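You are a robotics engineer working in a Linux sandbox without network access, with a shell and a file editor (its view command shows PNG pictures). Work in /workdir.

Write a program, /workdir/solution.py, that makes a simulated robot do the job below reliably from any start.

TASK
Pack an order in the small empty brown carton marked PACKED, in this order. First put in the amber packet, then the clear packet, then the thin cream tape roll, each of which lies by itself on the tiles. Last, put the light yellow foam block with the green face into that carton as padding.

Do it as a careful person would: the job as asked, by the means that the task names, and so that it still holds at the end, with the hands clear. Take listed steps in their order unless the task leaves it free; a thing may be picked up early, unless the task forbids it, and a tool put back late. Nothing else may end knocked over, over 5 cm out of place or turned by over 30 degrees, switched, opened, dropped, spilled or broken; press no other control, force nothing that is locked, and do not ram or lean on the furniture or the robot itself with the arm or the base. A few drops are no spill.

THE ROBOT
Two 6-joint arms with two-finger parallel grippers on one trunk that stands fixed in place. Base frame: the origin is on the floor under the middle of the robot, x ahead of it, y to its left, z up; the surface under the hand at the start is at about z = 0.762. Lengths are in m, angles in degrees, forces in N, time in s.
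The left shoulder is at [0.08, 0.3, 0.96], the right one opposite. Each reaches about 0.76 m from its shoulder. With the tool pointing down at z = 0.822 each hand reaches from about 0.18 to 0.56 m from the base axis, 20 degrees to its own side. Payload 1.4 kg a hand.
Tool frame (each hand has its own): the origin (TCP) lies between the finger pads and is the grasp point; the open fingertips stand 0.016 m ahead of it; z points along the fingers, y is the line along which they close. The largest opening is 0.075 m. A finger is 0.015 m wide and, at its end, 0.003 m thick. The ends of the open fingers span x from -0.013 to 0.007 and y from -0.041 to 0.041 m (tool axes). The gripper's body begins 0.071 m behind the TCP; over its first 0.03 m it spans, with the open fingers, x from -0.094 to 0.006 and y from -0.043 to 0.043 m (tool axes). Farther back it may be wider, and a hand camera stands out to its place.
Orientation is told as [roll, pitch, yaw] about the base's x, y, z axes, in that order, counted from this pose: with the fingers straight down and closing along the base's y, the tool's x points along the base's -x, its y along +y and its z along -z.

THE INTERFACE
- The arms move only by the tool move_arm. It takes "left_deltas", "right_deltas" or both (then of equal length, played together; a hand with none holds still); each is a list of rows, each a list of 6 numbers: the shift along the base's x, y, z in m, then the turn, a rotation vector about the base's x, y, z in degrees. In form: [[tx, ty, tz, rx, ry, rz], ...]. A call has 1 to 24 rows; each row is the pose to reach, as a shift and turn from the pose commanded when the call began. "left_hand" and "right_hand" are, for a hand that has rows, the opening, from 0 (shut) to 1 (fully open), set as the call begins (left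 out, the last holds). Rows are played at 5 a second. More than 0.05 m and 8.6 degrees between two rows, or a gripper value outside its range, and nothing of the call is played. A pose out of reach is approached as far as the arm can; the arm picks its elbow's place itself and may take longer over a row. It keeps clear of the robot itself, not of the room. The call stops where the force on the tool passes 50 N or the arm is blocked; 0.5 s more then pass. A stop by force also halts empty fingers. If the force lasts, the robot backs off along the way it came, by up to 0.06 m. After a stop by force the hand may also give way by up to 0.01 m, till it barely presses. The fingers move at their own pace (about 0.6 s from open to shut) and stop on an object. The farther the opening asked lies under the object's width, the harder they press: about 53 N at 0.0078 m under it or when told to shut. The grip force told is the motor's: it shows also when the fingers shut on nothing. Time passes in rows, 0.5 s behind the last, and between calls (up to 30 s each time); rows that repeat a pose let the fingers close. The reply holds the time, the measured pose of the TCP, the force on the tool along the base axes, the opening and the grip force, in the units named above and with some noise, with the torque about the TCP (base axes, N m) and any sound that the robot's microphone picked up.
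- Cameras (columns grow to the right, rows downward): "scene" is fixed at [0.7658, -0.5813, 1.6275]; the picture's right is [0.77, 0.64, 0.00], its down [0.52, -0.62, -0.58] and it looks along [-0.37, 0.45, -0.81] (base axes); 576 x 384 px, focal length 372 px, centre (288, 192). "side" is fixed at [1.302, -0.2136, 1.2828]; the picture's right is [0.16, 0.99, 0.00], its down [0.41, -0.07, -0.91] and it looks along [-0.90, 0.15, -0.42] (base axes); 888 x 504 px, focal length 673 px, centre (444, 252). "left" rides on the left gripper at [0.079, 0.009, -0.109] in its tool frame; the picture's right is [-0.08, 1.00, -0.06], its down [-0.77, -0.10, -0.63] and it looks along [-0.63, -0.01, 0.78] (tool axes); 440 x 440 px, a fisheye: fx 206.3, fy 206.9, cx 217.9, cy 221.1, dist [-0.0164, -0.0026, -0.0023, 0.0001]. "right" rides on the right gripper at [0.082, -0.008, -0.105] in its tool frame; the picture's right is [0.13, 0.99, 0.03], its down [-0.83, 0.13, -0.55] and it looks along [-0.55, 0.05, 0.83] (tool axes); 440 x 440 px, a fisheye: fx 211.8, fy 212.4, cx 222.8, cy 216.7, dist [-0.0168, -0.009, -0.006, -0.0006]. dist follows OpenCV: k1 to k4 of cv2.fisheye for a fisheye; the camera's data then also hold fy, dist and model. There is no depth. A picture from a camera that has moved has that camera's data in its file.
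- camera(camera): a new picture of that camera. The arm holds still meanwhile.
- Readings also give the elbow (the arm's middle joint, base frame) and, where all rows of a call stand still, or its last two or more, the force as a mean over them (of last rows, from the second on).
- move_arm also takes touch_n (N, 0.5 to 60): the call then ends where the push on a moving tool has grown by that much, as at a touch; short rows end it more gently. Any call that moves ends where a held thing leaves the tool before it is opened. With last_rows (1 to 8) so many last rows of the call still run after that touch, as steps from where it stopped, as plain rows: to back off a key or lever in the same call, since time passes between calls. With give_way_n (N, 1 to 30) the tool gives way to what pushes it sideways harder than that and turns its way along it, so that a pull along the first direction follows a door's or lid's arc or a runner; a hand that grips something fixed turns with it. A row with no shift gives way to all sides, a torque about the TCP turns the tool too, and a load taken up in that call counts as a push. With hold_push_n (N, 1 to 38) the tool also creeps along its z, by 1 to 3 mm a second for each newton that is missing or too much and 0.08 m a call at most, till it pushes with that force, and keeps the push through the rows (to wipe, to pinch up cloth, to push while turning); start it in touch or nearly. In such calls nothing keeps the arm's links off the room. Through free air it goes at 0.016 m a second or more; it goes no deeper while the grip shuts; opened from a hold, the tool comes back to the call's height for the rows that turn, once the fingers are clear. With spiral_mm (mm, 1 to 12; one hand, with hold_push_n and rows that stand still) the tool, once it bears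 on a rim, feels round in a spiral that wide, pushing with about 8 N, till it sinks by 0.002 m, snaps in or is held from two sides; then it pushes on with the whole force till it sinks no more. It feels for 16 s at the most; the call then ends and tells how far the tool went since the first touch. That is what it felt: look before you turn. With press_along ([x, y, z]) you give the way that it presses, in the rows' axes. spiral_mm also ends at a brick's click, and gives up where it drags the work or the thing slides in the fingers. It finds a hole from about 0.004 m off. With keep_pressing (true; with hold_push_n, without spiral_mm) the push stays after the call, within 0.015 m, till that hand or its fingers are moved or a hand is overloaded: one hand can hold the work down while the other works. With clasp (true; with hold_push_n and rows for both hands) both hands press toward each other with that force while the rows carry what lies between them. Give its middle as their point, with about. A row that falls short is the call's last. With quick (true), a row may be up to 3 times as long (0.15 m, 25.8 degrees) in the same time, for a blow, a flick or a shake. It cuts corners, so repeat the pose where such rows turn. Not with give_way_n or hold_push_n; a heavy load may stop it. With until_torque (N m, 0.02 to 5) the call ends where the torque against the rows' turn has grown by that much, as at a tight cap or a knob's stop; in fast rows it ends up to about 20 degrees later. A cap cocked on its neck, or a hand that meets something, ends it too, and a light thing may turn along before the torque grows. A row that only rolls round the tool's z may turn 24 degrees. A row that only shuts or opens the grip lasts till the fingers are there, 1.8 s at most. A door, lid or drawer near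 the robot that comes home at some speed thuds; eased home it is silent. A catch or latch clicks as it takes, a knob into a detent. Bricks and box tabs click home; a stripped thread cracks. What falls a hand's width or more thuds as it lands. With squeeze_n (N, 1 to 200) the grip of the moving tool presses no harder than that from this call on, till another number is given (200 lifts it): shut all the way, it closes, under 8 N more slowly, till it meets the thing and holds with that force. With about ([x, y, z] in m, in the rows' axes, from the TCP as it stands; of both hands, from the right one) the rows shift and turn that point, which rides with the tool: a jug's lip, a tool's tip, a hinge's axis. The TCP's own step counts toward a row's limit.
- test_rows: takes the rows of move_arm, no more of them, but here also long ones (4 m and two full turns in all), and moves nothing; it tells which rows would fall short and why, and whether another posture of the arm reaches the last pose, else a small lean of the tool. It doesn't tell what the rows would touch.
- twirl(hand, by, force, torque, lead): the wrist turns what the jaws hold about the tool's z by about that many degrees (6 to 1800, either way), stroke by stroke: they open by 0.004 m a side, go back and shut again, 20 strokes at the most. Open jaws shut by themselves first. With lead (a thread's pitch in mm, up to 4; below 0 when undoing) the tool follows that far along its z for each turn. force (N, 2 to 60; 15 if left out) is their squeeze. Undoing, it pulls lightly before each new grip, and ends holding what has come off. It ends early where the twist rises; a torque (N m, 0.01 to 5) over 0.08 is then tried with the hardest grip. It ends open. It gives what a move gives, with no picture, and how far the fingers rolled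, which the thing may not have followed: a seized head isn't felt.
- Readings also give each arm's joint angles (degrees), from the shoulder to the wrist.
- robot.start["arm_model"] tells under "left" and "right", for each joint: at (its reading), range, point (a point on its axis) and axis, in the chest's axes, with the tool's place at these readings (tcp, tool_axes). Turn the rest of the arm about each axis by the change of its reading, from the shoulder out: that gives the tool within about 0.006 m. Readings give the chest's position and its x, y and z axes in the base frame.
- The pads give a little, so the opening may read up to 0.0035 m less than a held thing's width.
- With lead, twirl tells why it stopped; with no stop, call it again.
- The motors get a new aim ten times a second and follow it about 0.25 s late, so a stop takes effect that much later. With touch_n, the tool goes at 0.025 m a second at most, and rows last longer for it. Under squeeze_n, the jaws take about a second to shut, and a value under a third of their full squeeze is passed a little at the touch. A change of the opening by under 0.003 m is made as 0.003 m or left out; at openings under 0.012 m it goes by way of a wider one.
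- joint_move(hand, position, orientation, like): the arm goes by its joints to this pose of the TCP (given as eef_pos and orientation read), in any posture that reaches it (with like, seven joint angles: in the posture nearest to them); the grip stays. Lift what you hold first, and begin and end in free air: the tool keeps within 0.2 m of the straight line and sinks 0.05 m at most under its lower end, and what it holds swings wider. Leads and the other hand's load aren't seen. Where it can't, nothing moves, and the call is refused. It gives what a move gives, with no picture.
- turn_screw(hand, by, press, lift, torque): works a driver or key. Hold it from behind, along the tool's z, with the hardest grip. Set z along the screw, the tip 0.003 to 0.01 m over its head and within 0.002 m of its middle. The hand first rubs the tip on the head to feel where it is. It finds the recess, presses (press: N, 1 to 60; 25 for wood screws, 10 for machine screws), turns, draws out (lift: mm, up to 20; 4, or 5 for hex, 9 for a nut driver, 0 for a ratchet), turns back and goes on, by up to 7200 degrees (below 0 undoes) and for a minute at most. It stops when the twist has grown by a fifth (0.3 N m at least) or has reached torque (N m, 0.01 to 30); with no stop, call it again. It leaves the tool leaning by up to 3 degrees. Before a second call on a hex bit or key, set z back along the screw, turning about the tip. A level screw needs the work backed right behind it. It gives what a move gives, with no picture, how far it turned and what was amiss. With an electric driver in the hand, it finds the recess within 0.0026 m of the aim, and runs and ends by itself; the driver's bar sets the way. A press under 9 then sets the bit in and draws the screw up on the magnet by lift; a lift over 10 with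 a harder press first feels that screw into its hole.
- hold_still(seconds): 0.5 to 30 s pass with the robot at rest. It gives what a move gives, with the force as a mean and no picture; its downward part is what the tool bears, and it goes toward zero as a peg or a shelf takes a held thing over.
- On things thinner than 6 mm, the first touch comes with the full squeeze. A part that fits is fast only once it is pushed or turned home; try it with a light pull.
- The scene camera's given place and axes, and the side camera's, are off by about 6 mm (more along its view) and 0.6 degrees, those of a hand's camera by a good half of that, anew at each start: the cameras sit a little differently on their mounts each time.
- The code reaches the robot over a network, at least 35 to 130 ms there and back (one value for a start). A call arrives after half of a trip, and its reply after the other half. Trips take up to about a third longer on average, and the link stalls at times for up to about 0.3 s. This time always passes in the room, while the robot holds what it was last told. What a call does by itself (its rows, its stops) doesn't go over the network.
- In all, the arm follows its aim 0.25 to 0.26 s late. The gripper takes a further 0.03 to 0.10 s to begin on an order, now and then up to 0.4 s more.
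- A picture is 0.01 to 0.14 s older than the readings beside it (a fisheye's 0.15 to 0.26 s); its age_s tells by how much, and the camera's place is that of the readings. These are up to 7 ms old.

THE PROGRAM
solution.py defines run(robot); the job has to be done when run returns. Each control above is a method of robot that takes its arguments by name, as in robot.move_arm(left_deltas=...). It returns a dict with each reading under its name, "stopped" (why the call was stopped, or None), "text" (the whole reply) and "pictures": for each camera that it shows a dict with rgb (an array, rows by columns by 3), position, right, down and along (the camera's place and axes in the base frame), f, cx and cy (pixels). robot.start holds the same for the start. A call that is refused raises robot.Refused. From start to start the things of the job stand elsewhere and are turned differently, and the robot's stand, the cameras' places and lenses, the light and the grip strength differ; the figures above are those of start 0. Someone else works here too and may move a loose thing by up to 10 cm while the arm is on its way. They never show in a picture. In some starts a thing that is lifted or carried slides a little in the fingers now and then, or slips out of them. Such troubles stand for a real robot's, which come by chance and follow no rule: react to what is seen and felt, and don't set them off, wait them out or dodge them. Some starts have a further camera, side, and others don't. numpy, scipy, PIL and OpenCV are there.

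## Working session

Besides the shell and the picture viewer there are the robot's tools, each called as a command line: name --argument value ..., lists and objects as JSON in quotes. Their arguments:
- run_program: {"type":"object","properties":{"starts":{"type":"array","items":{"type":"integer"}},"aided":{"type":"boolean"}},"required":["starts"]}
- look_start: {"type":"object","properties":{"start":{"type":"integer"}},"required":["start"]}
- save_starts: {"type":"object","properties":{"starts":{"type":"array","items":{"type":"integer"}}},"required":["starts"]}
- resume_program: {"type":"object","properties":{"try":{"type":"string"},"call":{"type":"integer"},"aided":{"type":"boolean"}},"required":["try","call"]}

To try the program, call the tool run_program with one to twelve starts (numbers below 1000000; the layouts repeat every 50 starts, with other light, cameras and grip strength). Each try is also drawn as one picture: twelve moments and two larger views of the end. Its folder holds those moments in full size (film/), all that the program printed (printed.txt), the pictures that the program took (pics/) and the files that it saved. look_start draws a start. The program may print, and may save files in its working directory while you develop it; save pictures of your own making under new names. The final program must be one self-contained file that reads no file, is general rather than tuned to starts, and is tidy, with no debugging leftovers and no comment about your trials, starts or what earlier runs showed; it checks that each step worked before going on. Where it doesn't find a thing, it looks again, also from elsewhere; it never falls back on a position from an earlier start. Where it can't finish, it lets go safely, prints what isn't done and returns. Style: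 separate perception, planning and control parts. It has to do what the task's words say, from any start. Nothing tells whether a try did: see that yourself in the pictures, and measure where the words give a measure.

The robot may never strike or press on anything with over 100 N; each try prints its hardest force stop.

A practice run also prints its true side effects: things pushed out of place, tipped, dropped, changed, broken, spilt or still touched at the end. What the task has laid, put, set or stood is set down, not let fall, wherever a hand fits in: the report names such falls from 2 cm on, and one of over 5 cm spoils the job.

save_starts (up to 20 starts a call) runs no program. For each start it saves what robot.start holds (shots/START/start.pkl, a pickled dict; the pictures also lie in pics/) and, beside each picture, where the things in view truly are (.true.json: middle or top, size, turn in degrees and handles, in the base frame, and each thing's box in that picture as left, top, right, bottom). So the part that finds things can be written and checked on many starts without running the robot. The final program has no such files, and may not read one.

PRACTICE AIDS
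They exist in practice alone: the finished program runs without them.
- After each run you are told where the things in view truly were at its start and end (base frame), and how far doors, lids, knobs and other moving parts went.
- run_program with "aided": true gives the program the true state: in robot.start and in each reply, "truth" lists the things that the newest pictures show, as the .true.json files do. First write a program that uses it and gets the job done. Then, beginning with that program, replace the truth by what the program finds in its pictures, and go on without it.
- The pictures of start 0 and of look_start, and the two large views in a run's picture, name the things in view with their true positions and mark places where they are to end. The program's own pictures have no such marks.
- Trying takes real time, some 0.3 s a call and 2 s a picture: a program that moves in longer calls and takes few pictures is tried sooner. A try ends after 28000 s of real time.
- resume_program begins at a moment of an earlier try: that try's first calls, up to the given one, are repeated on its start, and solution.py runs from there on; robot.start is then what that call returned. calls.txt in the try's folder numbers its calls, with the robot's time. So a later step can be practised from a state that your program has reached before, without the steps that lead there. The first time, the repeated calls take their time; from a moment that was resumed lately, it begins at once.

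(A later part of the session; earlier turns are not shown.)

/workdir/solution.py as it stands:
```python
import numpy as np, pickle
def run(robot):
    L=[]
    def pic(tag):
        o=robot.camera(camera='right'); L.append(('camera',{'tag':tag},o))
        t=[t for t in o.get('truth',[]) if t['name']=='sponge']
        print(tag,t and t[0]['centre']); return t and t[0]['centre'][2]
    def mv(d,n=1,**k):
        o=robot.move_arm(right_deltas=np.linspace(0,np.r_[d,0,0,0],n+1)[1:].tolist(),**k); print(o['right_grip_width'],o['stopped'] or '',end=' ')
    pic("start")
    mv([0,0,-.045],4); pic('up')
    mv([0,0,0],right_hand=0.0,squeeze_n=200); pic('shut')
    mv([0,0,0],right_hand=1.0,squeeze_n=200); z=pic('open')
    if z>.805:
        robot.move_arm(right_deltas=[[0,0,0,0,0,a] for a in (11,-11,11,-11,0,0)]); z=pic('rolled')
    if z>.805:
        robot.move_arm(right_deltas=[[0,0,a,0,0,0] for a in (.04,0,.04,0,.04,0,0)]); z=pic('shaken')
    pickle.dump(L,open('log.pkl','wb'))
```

```bash
cd /workdir && ls -la src dev runs 2>/dev/null | head -120 && wc -l src/*.py && cat dev/build.sh
```

```text
dev:
total 12172
drwxr-xr-x 2 agent agent    4096 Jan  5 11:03 .
drwxr-xr-x 9 agent agent    4096 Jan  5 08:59 ..
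-rw-r--r-- 1 agent agent    3702 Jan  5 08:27 ba.py
-rw-r--r-- 1 agent agent    3536 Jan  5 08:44 ba2.py
-rwxr-xr-x 1 agent agent     173 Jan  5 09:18 build.sh
-rw-r--r-- 1 agent agent    1557 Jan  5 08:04 e1.py
-rw-r--r-- 1 agent agent    1860 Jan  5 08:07 e2.py
-rw-r--r-- 1 agent agent    1227 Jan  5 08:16 e3.py
-rw-r--r-- 1 agent agent     879 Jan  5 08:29 e4.py
-rw-r--r-- 1 agent agent    1331 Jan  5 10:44 e5.py
-rw-r--r-- 1 agent agent     889 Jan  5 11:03 e6.py
-rw-r--r-- 1 agent agent    2194 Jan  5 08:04 explib.py
-rw-r--r-- 1 agent agent  257447 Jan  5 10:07 find.pkl
-rw-r--r-- 1 agent agent    2262 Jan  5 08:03 geo.py
-rw-r--r-- 1 agent agent  417800 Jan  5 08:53 joint.pkl
-rw-r--r-- 1 agent agent    1858 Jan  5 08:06 kin0.py
-rw-r--r-- 1 agent agent    4859 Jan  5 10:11 lib.py
-rw-r--r-- 1 agent agent 1879372 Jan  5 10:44 m.png
-rw-r--r-- 1 agent agent 3026690 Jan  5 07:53 m0.png
-rw-r--r-- 1 agent agent 2911218 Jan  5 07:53 m1.png
-rw-r--r-- 1 agent agent 1993121 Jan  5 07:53 m2.png
-rw-r--r-- 1 agent agent 1719083 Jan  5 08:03 m3.png
-rw-r--r-- 1 agent agent     684 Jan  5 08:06 mont.py
-rwxr-xr-x 1 agent agent     219 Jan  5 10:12 o.sh
-rw-r--r-- 1 agent agent   40774 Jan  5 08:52 pnp.pkl
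-rw-r--r-- 1 agent agent   12955 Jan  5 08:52 pnp.txt
-rw-r--r-- 1 agent agent      85 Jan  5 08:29 quiet.py
-rw-r--r-- 1 agent agent     467 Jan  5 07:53 summ.py
-rw-r--r-- 1 agent agent     842 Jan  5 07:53 summ2.py
-rw-r--r-- 1 agent agent     973 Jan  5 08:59 t_cal.py
-rw-r--r-- 1 agent agent     655 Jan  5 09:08 t_carton.py
-rw-r--r-- 1 agent agent     766 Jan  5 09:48 t_cmd.py
-rw-r--r-- 1 agent agent    1200 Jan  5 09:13 t_col.py
-rw-r--r-- 1 agent agent    1021 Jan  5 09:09 t_crop.py
-rw-r--r-- 1 agent agent     843 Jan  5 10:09 t_entry.py
-rw-r--r-- 1 agent agent     979 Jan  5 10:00 t_ev.py
-rw-r--r-- 1 agent agent     693 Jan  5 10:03 t_false.py
-rw-r--r-- 1 agent agent    2418 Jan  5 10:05 t_find.py
-rw-r--r-- 1 agent agent    3661 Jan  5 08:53 t_joint.py
-rw-r--r-- 1 agent agent     938 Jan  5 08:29 t_lag.py
-rw-r--r-- 1 agent agent     677 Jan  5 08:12 t_level.py
-rw-r--r-- 1 agent agent     700 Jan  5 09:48 t_low.py
-rw-r--r-- 1 agent agent    1064 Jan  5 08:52 t_model.py
-rw-r--r-- 1 agent agent    1177 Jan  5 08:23 t_off.py
-rw-r--r-- 1 agent agent     838 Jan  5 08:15 t_plan.py
-rw-r--r-- 1 agent agent     383 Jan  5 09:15 t_plate.py
-rw-r--r-- 1 agent agent    2775 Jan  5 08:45 t_pnp.py
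-rw-r--r-- 1 agent agent     890 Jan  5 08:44 t_res.py
-rw-r--r-- 1 agent agent     434 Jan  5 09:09 t_shade.py
-rw-r--r-- 1 agent agent     368 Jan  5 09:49 t_show.py
-rw-r--r-- 1 agent agent     681 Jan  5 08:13 t_skew.py
-rw-r--r-- 1 agent agent     789 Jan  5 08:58 t_tip.py
-rw-r--r-- 1 agent agent     305 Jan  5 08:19 t_v.py
-rw-r--r-- 1 agent agent     531 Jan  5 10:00 t_why.py
-rw-r--r-- 1 agent agent    2319 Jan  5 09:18 z_debug.py

runs:
total 96
drwxr-xr-x 24 agent agent 4096 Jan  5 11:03 .
drwxr-xr-x  9 agent agent 4096 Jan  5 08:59 ..
drwxr-xr-x  4 agent agent 4096 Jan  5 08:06 002_start0
drwxr-xr-x  4 agent agent 4096 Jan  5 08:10 003_start2
drwxr-xr-x  4 agent agent 4096 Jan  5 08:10 003_start3
drwxr-xr-x  4 agent agent 4096 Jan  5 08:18 004_start10
drwxr-xr-x  4 agent agent 4096 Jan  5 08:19 004_start11
drwxr-xr-x  4 agent agent 4096 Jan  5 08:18 004_start6
drwxr-xr-x  4 agent agent 4096 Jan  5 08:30 005_start10
drwxr-xr-x  4 agent agent 4096 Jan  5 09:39 006_start0
drwxr-xr-x  4 agent agent 4096 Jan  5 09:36 006_start2
drwxr-xr-x  4 agent agent 4096 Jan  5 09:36 006_start3
drwxr-xr-x  4 agent agent 4096 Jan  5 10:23 008_start0
drwxr-xr-x  4 agent agent 4096 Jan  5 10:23 008_start1
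drwxr-xr-x  4 agent agent 4096 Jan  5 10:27 008_start10
drwxr-xr-x  4 agent agent 4096 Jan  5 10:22 008_start4
drwxr-xr-x  4 agent agent 4096 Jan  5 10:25 008_start5
drwxr-xr-x  4 agent agent 4096 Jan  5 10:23 008_start6
drwxr-xr-x  4 agent agent 4096 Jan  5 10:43 009_start10
drwxr-xr-x  4 agent agent 4096 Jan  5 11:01 010_start10
drwxr-xr-x  4 agent agent 4096 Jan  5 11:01 010_start3
drwxr-xr-x  4 agent agent 4096 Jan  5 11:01 010_start6
drwxr-xr-x  4 agent agent 4096 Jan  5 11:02 011_start10
drwxr-xr-x  4 agent agent 4096 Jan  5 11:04 012_start10

src:
total 100
drwxr-xr-x 2 agent agent  4096 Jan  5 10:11 .
drwxr-xr-x 9 agent agent  4096 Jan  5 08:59 ..
-rw-r--r-- 1 agent agent  5420 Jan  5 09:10 a_common.py
-rw-r--r-- 1 agent agent  3566 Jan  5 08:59 a_kin.py
-rw-r--r-- 1 agent agent  5444 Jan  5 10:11 b_view.py
-rw-r--r-- 1 agent agent  7521 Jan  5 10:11 c_level.py
-rw-r--r-- 1 agent agent  7270 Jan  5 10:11 d_carton.py
-rw-r--r-- 1 agent agent  9321 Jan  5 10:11 e_things.py
-rw-r--r-- 1 agent agent 15730 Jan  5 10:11 m_plan.py
-rw-r--r-- 1 agent agent  7499 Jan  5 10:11 r_control.py
-rw-r--r-- 1 agent agent 15216 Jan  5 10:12 s_job.py
-rw-r--r-- 1 agent agent     2 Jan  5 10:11 y_end.py
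  156 src/a_common.py
   67 src/a_kin.py
  119 src/b_view.py
  147 src/c_level.py
  135 src/d_carton.py
  176 src/e_things.py
  327 src/m_plan.py
  176 src/r_control.py
  318 src/s_job.py
    2 src/y_end.py
 1623 total
#!/bin/sh
cd /workdir
cat src/[a-y]_*.py dev/z_debug.py > solution.py
echo "_SNAP = ${1:-True}" >> solution.py
python3 -c "import ast;ast.parse(open('solution.py').read())"
```

```bash
cd /workdir && cat src/a_common.py src/a_kin.py src/b_view.py
```

```text
"""Pack the amber packet, the clear packet, the tape roll and the foam block into the carton.

Parts: geometry and sizes, perception, planning, control, and the job that ties them together.
Lengths are in m and angles in degrees, in the robot's base frame unless told otherwise.
"""
import copy
import itertools
from dataclasses import dataclass, field, replace

import cv2
import numpy as np
from scipy import ndimage, optimize
from scipy.spatial.transform import Rotation

# ======================================================================================
# Geometry and sizes
# ======================================================================================

HANDS = ("left", "right")
UP = np.array([0.0, 0.0, 1.0])
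TOOL_DOWN = np.diag([-1.0, 1.0, -1.0])
MAX_OPENING = 0.075
FINGERTIP = 0.016

AMBER, CLEAR, ROLL, FOAM, CARTON = "amber packet", "clear packet", "tape roll", "foam block", "carton"
ORDER = (AMBER, CLEAR, ROLL, FOAM)
PACKETS = (AMBER, CLEAR)
SIZE = {AMBER: (0.100, 0.066, 0.017), CLEAR: (0.100, 0.066, 0.017),
        ROLL: (0.093, 0.093, 0.014), FOAM: (0.095, 0.065, 0.032)}
ROLL_WALL = 0.009
CARTON_SIZE = (0.27, 0.21, 0.10)
CARTON_WALL = 0.004


def turn(vector):
    """Rotation matrices of rotation vectors."""
    return Rotation.from_rotvec(vector, degrees=True).as_matrix()


def turn_vector(matrix):
    return Rotation.from_matrix(matrix).as_rotvec(degrees=True)


def turn_about(axis, angle):
    """Rotation matrices about the base axis with this index."""
    return turn(np.multiply.outer(angle, np.eye(3)[axis]))


def heading(angle):
    """Level unit vectors at these angles from the base's x."""
    angle = np.radians(angle)
    return np.stack([np.cos(angle), np.sin(angle), np.zeros_like(angle)], -1)


def bearing(vector):
    return np.degrees(np.arctan2(vector[..., 1], vector[..., 0]))


def wrap(angle, period=360.0):
    return (angle + period / 2) % period - period / 2


def unit(vectors):
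    return vectors / np.maximum(np.linalg.norm(vectors, axis=-1, keepdims=True), 1e-12)


def level_distance(a, b):
    return np.linalg.norm((np.asarray(a) - b)[..., :2], axis=-1)


def box_corners(xs, ys, zs):
    return np.array(list(itertools.product(xs, ys, zs)))


def gripper_blocks(opening):
    """The gripper as blocks of eight corners each, in the tool frame."""
    blocks = [box_corners((-0.094, 0.006), (-0.048, 0.048), (-0.056, -0.082)),
              box_corners((-0.094, -0.014), (-0.030, 0.030), (-0.082, -0.105)),
              box_corners((-0.073, -0.015), (-0.029, 0.029), (-0.105, -0.200))]
    for side in (-1, 1):
        pad = side * opening / 2
        finger = box_corners((-0.013, 0.007), (pad, pad + side * 0.003), (FINGERTIP, FINGERTIP))
        finger[1::2] = box_corners((-0.045, 0.007), (pad, pad + side * 0.024), (-0.050,))
        slide = box_corners((-0.094, 0.007), (pad, pad + side * 0.027), (-0.050, -0.071))
        blocks += [finger, slide]
    return blocks


@dataclass(frozen=True, eq=False)
class Pose:
    """A place and the axes there, as the columns of a matrix."""
    place: np.ndarray
    axes: np.ndarray

    def to_base(self, points):
        return self.place + np.asarray(points) @ self.axes.T

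    def to_local(self, points):
        return (np.asarray(points) - self.place) @ self.axes

    def shifted(self, shift):
        return Pose(self.place + shift, self.axes)

    def turned(self, rotation, pivot):
        return Pose(pivot + rotation @ (self.place - pivot), rotation @ self.axes)


def outline_distance(flat, size):
    """Signed distance of level points from a rectangle of this size around the origin."""
    over = np.abs(flat) - np.asarray(size[:2]) / 2
    x, y = over[..., 0], over[..., 1]
    return np.hypot(np.maximum(x, 0), np.maximum(y, 0)) + np.minimum(np.maximum(x, y), 0)


@dataclass(frozen=True, eq=False)
class Thing:
    """Something that stands upright with the middle of its foot at place; yaw is its length's heading."""
    name: str
    place: np.ndarray
    yaw: float
    size: tuple
    score: float = 0.0

    @property
    def pose(self):
        return Pose(self.place, turn_about(2, self.yaw))

    @property
    def top(self):
        return self.place[2] + self.size[2]

    def hull(self, margin=0.0):
        """Points whose convex hull is the thing, grown by the margin."""
        corners = box_corners((-1, 1), (-1, 1), (0, 1))
        if self.name == ROLL:
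            corners = np.concatenate([heading(np.arange(0.0, 360, 20)) + z * UP for z in (0, 1)])
        return self.pose.to_base(corners * (np.multiply(self.size, (0.5, 0.5, 1)) + margin))

    def outside(self, points):
        """Signed level distance of points from the outline."""
        flat = self.pose.to_local(points)[..., :2]
        if self.name == ROLL:
            return np.linalg.norm(flat, axis=-1) - self.size[0] / 2
        return outline_distance(flat, self.size)

    def beside(self, points):
        """Level distance of points from the material: of the roll and the carton, that is the wall."""
        outside = self.outside(points)
        wall = {ROLL: ROLL_WALL, CARTON: CARTON_WALL}.get(self.name, np.inf)
        return np.maximum(outside, -outside - wall)

    def distance(self, points):
        beside, above = self.beside(points), points[..., 2] - self.top
        return np.hypot(np.maximum(beside, 0), np.maximum(above, 0)) + np.minimum(np.maximum(beside, above), 0)


# ---- The arm's kinematics. Its angles: azimuth, shoulder, elbow, wrist pitch, wrist side, roll ----

SHOULDER_OFFSET, UPPER_ARM, FOREARM, WRIST_LINK = 0.02, 0.264, 0.2523, 0.074
STRAIGHT_ELBOW = 13.75
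WRIST_IN_TOOL = np.array([-0.044, 0.0, -0.1663])
ANGLE_RANGE = np.array([[-120, -40, 30, -84, -60, -114], [120, 110, 165, 85, 60, 114]])


def tool_axes(azimuth, lean, side, roll):
    """Axes of a tool that leans outward along the azimuth, then sideways, and is then rolled."""
    return turn_about(2, azimuth) @ turn_about(1, -lean) @ turn_about(0, side) @ turn_about(2, roll) @ TOOL_DOWN


@dataclass(frozen=True, eq=False)
class Linkage:
    """An arm whose joints stand at their motors' angles plus the offsets."""
    foot: np.ndarray
    offsets: np.ndarray = field(default_factory=lambda: np.zeros(6))

    def azimuth(self, places):
        return bearing(places - self.foot)

    def joints(self, angles):
        """The places of shoulder, elbow and the two wrist motors at these motor angles."""
        azimuth, shoulder, elbow, pitch = np.moveaxis(angles + self.offsets, -1, 0)[:4]
        slopes = [np.full_like(shoulder, 90), shoulder, shoulder + elbow - STRAIGHT_ELBOW, shoulder + elbow + pitch]
        slopes = np.radians(np.stack(slopes, -1))[..., None]
        ways = np.sin(slopes) * heading(azimuth)[..., None, :] + np.cos(slopes) * UP
        return self.foot + np.cumsum(ways * np.array([[SHOULDER_OFFSET], [UPPER_ARM], [FOREARM], [WRIST_LINK]]), -2)

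    def poses(self, angles):
        """The TCP's places and the tool's axes at these motor angles."""
        azimuth, shoulder, elbow, pitch, side, roll = np.moveaxis(angles + self.offsets, -1, 0)
        axes = tool_axes(azimuth, 180 - shoulder - elbow - pitch, side, roll)
        return self.joints(angles)[..., -1, :] - axes @ WRIST_IN_TOOL, axes

    def angles(self, places, axes):
        """The motor angles for these tool poses; out of reach, the elbow comes out straight."""
        wrist = places + axes @ WRIST_IN_TOOL - self.foot
        azimuth = bearing(wrist)
        local = turn_about(2, -azimuth) @ axes @ TOOL_DOWN
        slope = np.pi + np.arctan2(local[..., 0, 2], local[..., 2, 2])
        side = -np.arcsin(np.clip(local[..., 1, 2], -1, 1))
        roll = np.arctan2(local[..., 1, 0], local[..., 1, 1])
        out = np.linalg.norm(wrist[..., :2], axis=-1) - SHOULDER_OFFSET - WRIST_LINK * np.sin(slope)
        up = wrist[..., 2] - WRIST_LINK * np.cos(slope)
        stretch = (out ** 2 + up ** 2 - UPPER_ARM ** 2 - FOREARM ** 2) / (2 * UPPER_ARM * FOREARM)
        bend = np.arccos(np.clip(stretch, -1, 1))
        shoulder = np.arctan2(out, up) - np.arctan2(FOREARM * np.sin(bend), UPPER_ARM + FOREARM * np.cos(bend))
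        elbow = bend + np.radians(STRAIGHT_ELBOW)
        angles = [azimuth, *np.degrees([shoulder, elbow, slope - shoulder - elbow, side, roll])]
        return np.stack(angles, -1) - self.offsets

    def spare(self, places, axes):
        """Degrees left to the nearest end of a joint's working range; below zero, out of reach."""
        angles = self.angles(places, axes)
        return np.minimum(angles - ANGLE_RANGE[0], ANGLE_RANGE[1] - angles).min(-1)

    def spine(self, tool):
        """Points along the arm from its foot to the fingers."""
        joints = self.joints(self.angles(tool.place, tool.axes))
        return np.array([self.foot - 0.06 * UP, *joints, *tool.to_base([[-0.04, 0, -0.07], [0, 0, -0.03]])])


AS_READ = {"left": Linkage(np.array([0.06, 0.3, 0.96])), "right": Linkage(np.array([0.06, -0.3, 0.96]))}


# ======================================================================================
# Perception
# ======================================================================================

CLIPPED = 249


class View:
    """A picture with its camera; that of a hand also knows its tool and what the gripper hides."""

    def __init__(self, picture, tool=None, opening=MAX_OPENING):
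        self.rgb = np.ascontiguousarray(picture["rgb"], dtype=np.uint8)
        axes = np.array([picture["right"], picture["down"], picture["along"]], float).T
        self.pose = Pose(np.array(picture["position"], float), turn(turn_vector(axes)))
        self.focal = np.array([picture["f"], picture.get("fy", picture["f"])], float)
        self.centre = np.array([picture["cx"], picture["cy"]], float)
        self.fisheye = picture.get("model") == "fisheye"
        self.dist = np.array(picture.get("dist", np.zeros(4)), float)
        self.tool, self.opening = tool, opening
        self.usable = self._usable_pixels(8)
        self.white = self._tile_colour()
        self.colour = self._against(self.white)

    def _bend(self, angle):
        return angle * np.polyval([*self.dist[3::-1], 1.0], angle ** 2)

    def pixels(self, points):
        """Where points of the room lie in the picture."""
        local = self.pose.to_local(points)
        if not self.fisheye:
            return self.centre + self.focal * local[..., :2] / np.maximum(local[..., 2:], 1e-3)
        radius = np.linalg.norm(local[..., :2], axis=-1, keepdims=True)
        angle = np.minimum(np.arctan2(radius, local[..., 2:]), 1.4)
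        return self.centre + self.focal * unit(local[..., :2]) * self._bend(angle)

    def rays(self, pixels):
        """Unit directions in which these pixels look."""
        flat = (np.asarray(pixels, float) - self.centre) / self.focal
        radius = np.linalg.norm(flat, axis=-1, keepdims=True)
        angles = np.linspace(0, 1.25, 126)
        angle = np.interp(radius, self._bend(angles), angles) if self.fisheye else np.arctan(radius)
        return np.concatenate([unit(flat) * np.sin(angle), np.cos(angle)], -1) @ self.pose.axes.T

    def on_level(self, pixels, z):
        """Where the rays of these pixels meet the level plane at height z."""
        rays = self.rays(pixels)
        return self.pose.place + rays * (z - self.pose.place[2]) / np.minimum(rays[..., 2:], -1e-3)

    def silhouette(self, blocks):
        """Mask of the pixels that convex blocks, each given by its corners, cover."""
        mask = np.zeros(self.rgb.shape[:2], np.uint8)
        for corners in blocks:
            points = (corners[:, None] + corners[None]).reshape(-1, 3) / 2
            outline = np.clip(self.pixels(points), -3000, 3000).round().astype(np.int32)
            cv2.fillConvexPoly(mask, cv2.convexHull(outline), 1)
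        return mask > 0

    def without(self, blocks):
        """This view with what these convex blocks cover left out."""
        view = copy.copy(self)
        view.usable = self.usable & ~self.silhouette(blocks)
        return view

    def _usable_pixels(self, margin):
        usable = np.ones(self.rgb.shape[:2], bool)
        if self.fisheye:
            rows, columns = np.indices(usable.shape)
            usable = np.hypot(columns - self.centre[0], rows - self.centre[1]) < 0.48 * min(usable.shape)
        if self.tool is not None:
            blocks = [self.tool.to_base(block) for block in gripper_blocks(self.opening)]
            usable &= ~grown(self.silhouette(blocks), margin)
        return usable

    def _tile_colour(self):
        """Logarithm of the colour of the tiles, which are most of what is bright in a picture."""
        rgb = self.rgb[self.usable]
        colour = np.log(rgb + np.float32(10))
        grey, sound = colour.mean(-1), rgb.max(-1) < CLIPPED
        low, high = np.percentile(grey, (70, 92))
        low = min(low, np.percentile(grey[sound], 95))
        return np.median(colour[sound & (grey >= low) & (grey <= max(high, low + 0.05))], axis=0)

    def _against(self, white):
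        """Logarithms of the colours over this white; a clipped channel counts as the brightest."""
        colour = np.log(self.rgb + np.float32(10)) - white
        return np.where(self.rgb >= CLIPPED, colour.max(-1, keepdims=True), colour)

    def correct(self, tool, mount_shift, white):
        """Move a hand's camera with its tool to the tool's true pose, shift it on its mount, and set its white."""
        place = tool.to_base(self.tool.to_local(self.pose.place) + mount_shift)
        self.pose = Pose(place, tool.axes @ self.tool.axes.T @ self.pose.axes)
        self.tool, self.white = tool, white
        self.usable, self.colour = self._usable_pixels(4), self._against(white)


def disc(radius):
    return cv2.getStructuringElement(cv2.MORPH_ELLIPSE, (2 * round(radius) + 1,) * 2)


def grown(mask, radius):
    return cv2.dilate(mask.astype(np.uint8), disc(radius)) > 0


def shrunk(mask, radius):
    return ~grown(~mask, radius)


def blurred(image, sigma):
    return cv2.GaussianBlur(np.asarray(image, np.float32), (0, 0), sigma)


def sample(image, pixels):
    """Values of an image between its pixels; zero outside it."""
    image = np.asarray(image, np.float32)
    if image.ndim == 3:
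        return np.stack([sample(image[..., i], pixels) for i in range(image.shape[2])], -1)
    return ndimage.map_coordinates(image, [pixels[..., 1], pixels[..., 0]], order=1)
```

```bash
cd /workdir && cat src/r_control.py
```

```text
# ======================================================================================
# Control
# ======================================================================================

SQUEEZE = {AMBER: 10.0, CLEAR: 10.0, ROLL: 14.0, FOAM: 8.0}
LEAST_WIDTH = {AMBER: 0.0015, CLEAR: 0.0015, ROLL: 0.003, FOAM: 0.008}
TOUCH = 7.0
MOST_TRAIL, MOST_TWIST = np.array([0.004, 0.004, 0.016]), 1.5


class Setback(Exception):
    """A step didn't come out as planned."""


class Impasse(Exception):
    """There is no way on."""


class Rig:
    """The robot and its newest readings."""

    def __init__(self, robot):
        self.robot, self.readings = robot, robot.start

    def move(self, **arguments):
        """Play a move and tell why it was stopped, if it was."""
        try:
            self.readings = self.robot.move_arm(**arguments)
        except self.robot.Refused as refusal:
            raise Setback(f"a move was refused: {refusal}") from refusal
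        return self.readings["stopped"]

    def picture(self, camera):
        return self.robot.camera(camera=camera)["pictures"][camera]


def rows_through(start, places, axes):
    """Rows of one call through as many of these poses as it has room for, and how many those are."""
    rows, count = [np.zeros(6)], 0
    for row in np.hstack([places - start.place, turn_vector(axes @ start.axes.T)]):
        step = row - rows[-1]
        parts = 1 + int(max(np.linalg.norm(step[:3]) / 0.045, np.linalg.norm(step[3:]) / 8.4))
        if count and len(rows) + parts > 22:
            break
        rows += list(np.linspace(rows[-1], row, parts + 1)[1:])
        count += 1
    return rows[1:], count


class Arm:
    """One arm with its gripper and camera. All poses are true ones, as far as the calibration knows."""

    def __init__(self, rig, hand, grid_heading):
        self.rig, self.hand = rig, hand
        self.load = None
        self.command = self.reading
        self.calibration = Calibration(hand, self.reading, grid_heading)
        self.calibration.learn(View(rig.readings["pictures"][hand], self.reading, self.opening))

    @property
    def reading(self):
        readings = self.rig.readings
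        axes = Rotation.from_euler("xyz", readings[f"{self.hand}_orientation"], degrees=True).as_matrix()
        return Pose(np.array(readings[f"{self.hand}_eef_pos"], float), axes @ TOOL_DOWN)

    @property
    def pose(self):
        return self.calibration.true_pose(self.reading)

    @property
    def linkage(self):
        return self.calibration.linkage

    @property
    def opening(self):
        return self.rig.readings[f"{self.hand}_grip_width"]

    @property
    def push(self):
        return self.rig.readings[f"{self.hand}_ft_force"][2]

    def points(self):
        """Points on the hand and its load, in the tool frame."""
        points = hand_points(self.opening)
        return np.concatenate([points, self.load.points()]) if self.load else points

    def blocks(self):
        """Convex blocks that cover the whole arm."""
        pose, cube = self.pose, box_corners(*[(-0.035, 0.035)] * 3)
        spine = self.linkage.spine(pose)
        links = [np.concatenate([one + cube, other + cube]) for one, other in zip(spine[:-2], spine[1:])]
        return links + [pose.to_base(block) for block in gripper_blocks(self.opening)]

    def look(self, learn=False):
        view = View(self.rig.picture(self.hand), self.reading, self.opening)
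        if learn:
            self.calibration.learn(view)
        self.calibration.correct(view)
        return view.without([view.tool.to_base(self.load.hull(0.005))]) if self.load else view

    def _play(self, rows, opening=None, **options):
        """Play rows, keep track of the pose that they leave commanded, and feel whether the load is still held."""
        if opening is not None:
            options[f"{self.hand}_hand"] = min(opening / MAX_OPENING, 1.0)
        stopped = self.rig.move(**{f"{self.hand}_deltas": np.array(rows).tolist()}, **options)
        played = Pose(self.command.place + rows[-1][:3], turn(rows[-1][3:]) @ self.command.axes)
        self.command = self.reading if stopped else played
        if self.load and self.opening < LEAST_WIDTH[self.load.name]:
            name, self.load = self.load.name, None
            raise Setback(f"the {name} slipped out of the fingers")
        return stopped

    def _shift(self, shift, rows):
        return self._play(np.linspace(0, np.append(shift, np.zeros(3)), rows + 1)[1:])

    def _rein_in(self):
        """In free air, the commanded pose can't be farther from the reading than friction lets the tool trail."""
        reading = self.reading
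        shift = np.clip(self.command.place - reading.place, -MOST_TRAIL, MOST_TRAIL)
        twist = np.clip(turn_vector(self.command.axes @ reading.axes.T), -MOST_TWIST, MOST_TWIST)
        self.command = Pose(reading.place + shift, turn(twist) @ reading.axes)

    def follow(self, places, axes, **options):
        """Go along a path. Where something leaves the tool but the load is still held, go on from there."""
        places, axes = self.calibration.readings(places, axes)
        stops = 0
        while len(places):
            rows, count = rows_through(self.command, places, axes)
            stopped = self._play(rows + rows[-1:], **options)
            self._rein_in()
            if stopped:
                stops += 1
                if stops > 5 or "left the tool" not in stopped:
                    raise Setback(f"the {self.hand} arm was stopped: {stopped}")
                count = min(np.linalg.norm(places[:count] - self.reading.place, axis=-1).argmin() + 1, count - 1)
            places, axes = places[count:], axes[count:]

    def go(self, goal, step=0.02, **options):
        self.follow(*straight_path(self.pose, goal, step), **options)

    def travel(self, goal, obstacles, table, **options):
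        self.follow(*travel_path(self.linkage, self.pose, goal, self.points(), obstacles, table), **options)

    def lower(self, goal, leeway):
        """Sink step by step to the goal, and by the leeway below it, till something bears the hand.

        Friction also holds the hand up for a step or two, so the higher it stalls, the longer it has to.
        """
        stalled = 0.0
        for _ in range(20):
            miss = goal.place - self.pose.place
            if miss[2] > leeway - 0.002:
                break
            step = np.clip(leeway - miss[2], 0.004, 0.007)
            stopped = self._shift(miss * (0.5, 0.5, 0) * (stalled == 0) - step * UP, rows=2)
            above = self.pose.place[2] - goal.place[2]
            sunk = -miss[2] - above
            stalled = stalled + step - sunk if sunk < 0.45 * step and not stopped else 0.0
            trace(f"   lower above {above * 1000:.1f} stalled {stalled * 1000:.1f} lag {(self.reading.place - self.command.place) * 1000} F {self.push:.1f}")
            if stalled > 0.010 + 0.5 * max(above, 0) or (stalled and self.push > TOUCH):
                break
        if stalled:
            self._shift(stalled * UP, rows=1)

    def grip(self, load):
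        self._play(np.zeros((1, 6)), opening=0.0, squeeze_n=SQUEEZE[load.name])
        self._play(np.zeros((2, 6)))
        if self.opening < LEAST_WIDTH[load.name]:
            raise Setback(f"the fingers missed the {load.name}")
        self.load = load

    def let_go(self, opening):
        self.load = None
        self._play(np.zeros((1, 6)), opening=opening, squeeze_n=200)
```

```bash
cd /workdir && cat src/s_job.py; cat dev/z_debug.py
```

```text
# ======================================================================================
# The job
# ======================================================================================

TABLE_HEIGHT = 0.762
ATTEMPTS = 12
LEAST_ADDED_AREA = 3e-4
SWEEP = ((0.38, 0.3), (0.6, 0.3), (0.6, 0.1), (0.38, 0.1), (0.38, -0.1), (0.6, -0.1), (0.6, -0.35), (0.38, -0.35))


class Job:
    """Knows where things were last seen, and takes the steps of the packing one by one."""

    def __init__(self, robot):
        self.rig = Rig(robot)
        pictures = robot.start["pictures"]
        self.room_cameras = [camera for camera in ("scene", "side") if camera in pictures]
        grid_heading = tile_heading([View(pictures[camera]) for camera in self.room_cameras])
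        self.arms = [Arm(self.rig, hand, grid_heading) for hand in HANDS]
        self.table = TABLE_HEIGHT
        self.carton = find_carton([self.room_view(pictures[camera]) for camera in self.room_cameras],
                                  self.table, CARTON_SIZE)
        self.contents = None
        self.to_do = list(ORDER)
        self.things = {}
        self.lifted = set()
        self.packed = []
        self.ground = []
        self.failed_grips = []

    # ---- Moving ----

    def park(self, arm):
        rest = rest_pose(arm.linkage)
        if np.linalg.norm(arm.pose.place - rest.place) > 0.05:
            arm.travel(rest, [self.carton, BASE_PLATE], self.table)

    def other(self, arm):
        return self.arms[1 - self.arms.index(arm)]

    def nearest_arm(self, place):
        return min(self.arms, key=lambda arm: level_distance(place, arm.linkage.foot))

    def travel(self, arm, goal, **options):
        """Take the arm to the goal, with the other one out of its way."""
        self.park(self.other(arm))
        if unlikeness(goal.place, goal.axes, arm.pose) < 1.2 and abs(goal.place[2] - arm.pose.place[2]) < 0.04:
            arm.go(goal, **options)
        else:
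            arm.travel(goal, [self.carton, BASE_PLATE], self.table, **options)

    # ---- Looking ----

    def room_view(self, picture):
        return View(picture).without([block for arm in self.arms for block in arm.blocks()])

    def on_table(self, place):
        return np.append(place[:2], self.table)

    def neighbours(self, name):
        return [thing for thing in self.things.values() if thing.name != name]

    def note(self, sightings):
        for thing in sorted(sightings, key=lambda thing: thing.score):
            if thing.name in self.to_do and not any(arm.load and arm.load.name == thing.name for arm in self.arms):
                self.things[thing.name] = thing

    def note_carton(self, carton):
        """Take in a new sighting of the carton; what lies in it goes along."""
        old = self.carton
        self.carton = replace(carton, yaw=old.yaw + wrap(carton.yaw - old.yaw, 180))
        self.packed = [replace(thing, place=self.carton.pose.to_base(old.pose.to_local(thing.place)),
                               yaw=thing.yaw + self.carton.yaw - old.yaw) for thing in self.packed]

    def survey(self):
        """With both arms out of the way, see the carton, its contents and the things with the room's cameras."""
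        for arm in self.arms:
            self.park(arm)
        views = [self.room_view(self.rig.picture(camera)) for camera in self.room_cameras]
        self.note_carton(find_carton(views, self.table, self.carton.size))
        self.contents = Contents(views[0], self.carton)
        for view in reversed(views):
            self.note(find_things(view, self.on_table([0.5, 0.0]), 0.5, self.carton).values())
        trace("survey", self.carton, *self.things.values())

    def sight_carton(self, view, size_spread=0.0):
        """Fit the carton to a hand's view, so that it is known as that arm measures. True if it shows well."""
        carton = fit_block([(view, brownness(view))], self.carton, 0.03, 0.008, size_spread)
        trace("  carton fit", carton, np.array(carton.size) * 1000)
        if carton.score > LEAST_SCORE[CARTON]:
            self.note_carton(carton)
        return carton.score > LEAST_SCORE[CARTON]

    def look_at_carton(self, arm, size_spread=0.0):
        for height in (0.24, 0.28, 0.20):
            self.travel(arm, lookout_pose(arm.linkage, self.on_table(self.carton.place), height))
            if self.sight_carton(arm.look(learn=True), size_spread):
                return
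            self.survey()
        raise Setback("the carton isn't to be seen")

    def look_for(self, name, arm, place):
        """Look at this place from well above it. True if the thing lies there or near by."""
        self.travel(arm, lookout_pose(arm.linkage, self.on_table(place), 0.20), opening=MAX_OPENING)
        view = arm.look(learn=True)
        self.sight_carton(view)
        self.things.pop(name, None)
        self.note(find_things(view, self.on_table(place), 0.24, self.carton).values())
        trace("look_for", arm.hand, *self.things.values())
        return name in self.things

    def search(self, name):
        """Look for the thing all over the table. True if it lies there."""
        if name in self.things:
            place = self.things[name].place
            if self.look_for(name, self.nearest_arm(place), place):
                return True
        return any(self.look_for(name, self.nearest_arm(self.on_table(place)), place) for place in SWEEP)

    def has_arrived(self, name, contents_before, let_go_inside):
        """Whether the thing is in the carton: it shows there or was let go there, and it lies nowhere else."""
        self.survey()
        trace(f"added {self.contents.added(contents_before) * 1e4:.1f}")
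        if self.contents.added(contents_before) < LEAST_ADDED_AREA:
            return let_go_inside and not self.search(name)
        lookalike = self.things.get(name)
        return not (lookalike and self.look_for(name, self.nearest_arm(lookalike.place), lookalike.place))

    # ---- Taking a thing ----

    def choose_grip(self, name, detour):
        """The arm and the grip that get the thing into the carton best."""
        grips = [plan_transfer(arm.linkage, self.things[name], self.carton, self.neighbours(name),
                               self.failed_grips, self.packed, detour) for arm in self.arms]
        trace("choose", [round(float(cost_of(grip)), 1) for grip in grips], f"detour {detour:.1f}")
        if not any(grips):
            del self.things[name]
            raise Setback(f"neither hand can take the {name}")
        return min(zip(self.arms, grips), key=lambda choice: cost_of(choice[1]))

    def adjust(self, arm, grip, before, tolerance):
        """The grip, fitted to the newest sighting of a thing that should still be where it was before."""
        thing = self.things.get(before.name)
        if thing is None or level_distance(thing.place, before.place) > tolerance:
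            raise Setback(f"the {before.name} isn't where it was")
        grips = plan_grips(arm.linkage, thing, self.carton, self.neighbours(thing.name), self.failed_grips,
                           like=grip.pose.shifted(thing.place - before.place))
        if not grips:
            self.failed_grips.append(grip.pose)
            raise Setback(f"the {thing.name} is out of the {arm.hand} hand's reach")
        return grips[0]

    def aim(self, arm, name, grip):
        """Come to hover over the thing, till the hand's camera shows it lying still under the fingers."""
        before = self.things[name]
        self.look_for(name, arm, before.place)
        grip = self.adjust(arm, grip, before, 0.06)
        self.travel(arm, grip.pose.shifted(HOVER * UP), opening=grip.opening)
        for looks in range(6):
            before = self.things.pop(name)
            self.note(find_things(arm.look(), self.on_table(before.place), 0.18, self.carton).values())
            grip = self.adjust(arm, grip, before, 0.035)
            trace("aim", self.things[name], f"miss {level_distance(grip.pose.place, arm.pose.place) * 1000:.1f} cost {grip.cost:.1f}")
            if unlikeness(grip.pose.place, grip.pose.axes, arm.pose) > (0.4 if looks else 0.1):
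                self.travel(arm, grip.pose.shifted(HOVER * UP))
            elif looks and level_distance(self.things[name].place, before.place) < 0.008:
                return grip
        self.failed_grips.append(grip.pose)
        raise Setback(f"the hand didn't come to rest over the {name}")

    def pick(self, arm, name, grip):
        grip = self.aim(arm, name, grip)
        thing = self.things[name]
        try:
            arm.go(grip.pose.shifted((min(thing.size[2], GRIP_DEPTH) + 0.008) * UP), 0.01)
            arm.lower(grip.pose, 0.025 if thing.size[2] < GRIP_DEPTH else 0.0)
            trace(f"touch aside {(arm.pose.place - grip.pose.place) @ grip.pose.axes * 1000}")
            snap(arm, "down")
            if arm.pose.place[2] - grip.pose.place[2] > 0.022:
                raise Setback(f"the fingers met something over the {name}")
            arm.grip(load_of(thing, grip.pose))
        except Setback:
            self.failed_grips.append(grip.pose)
            arm.let_go(grip.opening)
            raise
        trace(f"gripped {arm.opening}")
        self.lifted.add(name)
        self.ground.append(self.things.pop(name).hull())

    # ---- Setting it down ----

    def set_down(self, arm, plan):
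        """From the plan's entry, lower the load till it rests, let go and come back. Gives the thing as it lies."""
        load = arm.load
        trace(f"set_down cost {plan.cost:.1f} lean {np.degrees(np.arccos(-plan.pose.axes[2, 2])):.0f} gap {room(plan.pose.to_base(hand_points(load.release))[None], [self.carton])[0] * 1000:.0f} leeway {plan.leeway * 1000:.0f}")
        try:
            arm.follow(*straight_path(plan.entry, plan.pose.shifted(0.006 * UP), 0.012))
            arm.lower(plan.pose, plan.leeway)
            trace(f"placed {(arm.pose.place - plan.pose.place) * 1000} width {arm.opening}")
            snap(arm, "placed")
            thing = load.put_down(arm.pose, max(plan.rest + arm.pose.place[2] - plan.pose.place[2], self.table))
            arm.let_go(load.release)
            arm.go(plan.pose.shifted(0.010 * UP), 0.01)
        finally:
            arm.go(plan.entry, 0.012)
        snap(arm, "left")
        return thing

    def packing_plan(self, arm):
        """Only where the hand doesn't get down into the carton is the thing let go a little above its floor."""
        for drop in (0.0, 0.015, 0.03):
            plan = plan_packing(arm.linkage, arm.load, self.carton, self.packed, drop)
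            if plan:
                return plan
        raise Setback(f"the {arm.hand} hand doesn't reach into the carton")

    def put_in_carton(self, arm):
        """Come over the carton till the hand's camera shows it where the plan has it, then go in."""
        plan = self.packing_plan(arm)
        for _ in range(4):
            self.travel(arm, plan.entry)
            before = self.carton
            if not self.sight_carton(arm.look()):
                self.look_at_carton(arm)
            plan = self.packing_plan(arm)
            if level_distance(self.carton.hull(), before.hull()).max() < 0.02:
                self.travel(arm, plan.entry)
                return self.set_down(arm, plan)
        raise Setback("the carton doesn't stay where it is")

    def put_on_table(self, arm):
        """Lay the load on a free spot that both hands reach."""
        name = arm.load.name
        plan = plan_hand_over(arm.linkage, self.other(arm).linkage, arm.load, self.carton, self.neighbours(name),
                              np.concatenate(self.ground))
        if plan is None:
            raise Setback(f"there is no room to set the {name} down")
        self.travel(arm, plan.entry)
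        self.things[name] = self.set_down(arm, plan)

    # ---- The whole ----

    def holder(self):
        return next((arm for arm in self.arms if arm.load), None)

    def advance(self, name, hand_overs):
        """Take the thing, unless it is held, and put it in the carton or where a hand can better take it from.

        Gives the thing as it was left in the carton, or None.
        """
        if not self.holder() and name not in self.things:
            self.survey()
            if not self.search(name):
                raise Impasse(f"the {name} is nowhere to be seen")
        upright = Thing(name, np.zeros(3), 0.0, SIZE[name])
        detour = hand_over_cost([arm.linkage for arm in self.arms], upright, self.carton, self.packed) + 8 * hand_overs
        if not self.holder():
            arm, grip = self.choose_grip(name, detour)
            self.pick(arm, name, grip)
            arm.go(arm.pose.shifted(0.045 * UP), 0.01)
            snap(arm, "lifted")
        arm = self.holder()
        direct = cost_of(plan_packing(arm.linkage, arm.load, self.carton, self.packed))
        trace(f"direct {direct:.1f} detour {detour:.1f}")
        if direct <= detour or (hand_overs and arm is self.nearest_arm(self.carton.place)):
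            return self.put_in_carton(arm)
        return self.put_on_table(arm)

    def pack(self, name):
        """Get the thing into the carton, going on from wherever a setback leaves it."""
        contents_before, hand_overs, self.failed_grips = self.contents, 0, []
        for _ in range(ATTEMPTS):
            left = None
            try:
                left = self.advance(name, hand_overs)
                hand_overs += left is None
            except Setback as setback:
                print(f"Trying again: {setback}.")
            if name in self.lifted and name not in self.things and not self.holder():
                hand = min((arm.pose.place for arm in self.arms), key=self.carton.outside)
                self.packed.append(left or Thing(name, self.on_table(hand), 0.0, SIZE[name]))
                if self.has_arrived(name, contents_before, left or self.carton.outside(hand) < 0):
                    return
                self.packed.pop()
        raise Impasse(f"the {name} couldn't be got into the carton")

    def prepare(self):
        self.survey()
        for arm in self.arms:
            arm.look(learn=True)
        self.look_at_carton(self.nearest_arm(self.carton.place), size_spread=0.015)
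        self.table = (self.table + self.carton.place[2]) / 2
        self.ground = [thing.hull() for thing in (self.carton, *self.things.values())]

    def withdraw(self):
        """Lay down what is still held, and take both hands away."""
        for arm in self.arms:
            try:
                if arm.load:
                    self.put_on_table(arm)
                self.park(arm)
            except Setback as setback:
                print(f"The {arm.hand} hand isn't clear: {setback}.")

    def run(self):
        try:
            self.prepare()
            while self.to_do:
                trace("=====", self.to_do[0])
                self.pack(self.to_do[0])
                print(f"The {self.to_do.pop(0)} is in the carton.")
        except (Setback, Impasse) as reason:
            print(f"Giving up: {reason}. Not packed: {', '.join(self.to_do)}.")
        self.withdraw()


def run(robot):
    Job(robot).run()


# ---- development harness ----
import pickle as _pickle, builtins as _b, time as _time, traceback as _tb
np.set_printoptions(precision=1, suppress=True, linewidth=200)
_LOG, _TRUTH, _VIEWS = [], {}, []
_TN = {AMBER: 'amber tab packet', CLEAR: 'clear tab packet', ROLL: 'spare tape roll', FOAM: 'sponge', CARTON: 'dispatch carton'}
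def _tyaw(t):
    if 'yaw' in t: return t['yaw']
    c = np.array(t['corners']); a = c[1]-c[0]+c[2]-c[3]; b = c[2]-c[1]+c[3]-c[0]
    return bearing(b if np.hypot(*b[:2]) > np.hypot(*a[:2]) else a)
def _fmt(a):
    if not isinstance(a, Thing): return a
    s = '<%s %.3f %.3f %.3f y%.0f s%.2f' % (a.name[:5], *a.place, a.yaw, a.score)
    t = _TRUTH.get(_TN.get(a.name))
    if t: s += ' err %.0f %.0f y%.0f' % (*(1000*(a.place[:2]-t['centre'][:2])), 0 if a.name == ROLL else wrap(a.yaw-_tyaw(t), 180))
    return s + '>'
def trace(*a):
    t = next((o['t'] for _, _, o in _LOG[::-1] if 't' in o), 0)
    with open('out.txt', 'a') as f: _b.print('[%d %.0f]' % (len(_LOG)-1, t), *map(_fmt, a), file=f)
def print(*a):
    trace('PRINT', *a); _b.print(*a)
def snap(arm, tag):
    if _SNAP: trace('snap', tag); arm.look(); _LOG[-1][1]['tag'] = tag
class _Spy:
    def __init__(s, robot):
        s._r = robot; s.Refused = robot.Refused; s.start = s._note('start', {}, robot.start)
    def _note(s, name, k, o):
        _LOG.append((name, k, o))
        for t in o.get('truth') or []: _TRUTH[t['name']] = t
        if o.get('stopped'): trace('STOP', o['stopped'][:150])
        for l in o.get('text', '').splitlines():
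            if name != 'start' and ('sound' in l or 'short' in l or 'reach' in l): trace('TEXT', l[:200])
        return {a: b for a, b in o.items() if a != 'truth'}
    def __getattr__(s, name):
        def call(**k):
            o = getattr(s._r, name)(**k)
            k['stack'] = [f.name for f in _tb.extract_stack()[-8:-1]]
            return s._note(name, k, o)
        return call
_run = run
def run(robot):
    t0 = _time.process_time()
    try: _run(_Spy(robot))
    except BaseException: trace(_tb.format_exc()); raise
    finally:
        trace('cpu %.0f' % (_time.process_time()-t0))
        for _, _, o in _LOG:
            for p in o.get('pictures', {}).values(): p['rgb'] = np.asarray(p['rgb'], np.uint8)
        _pickle.dump(_LOG, open('log.pkl', 'wb'))
```

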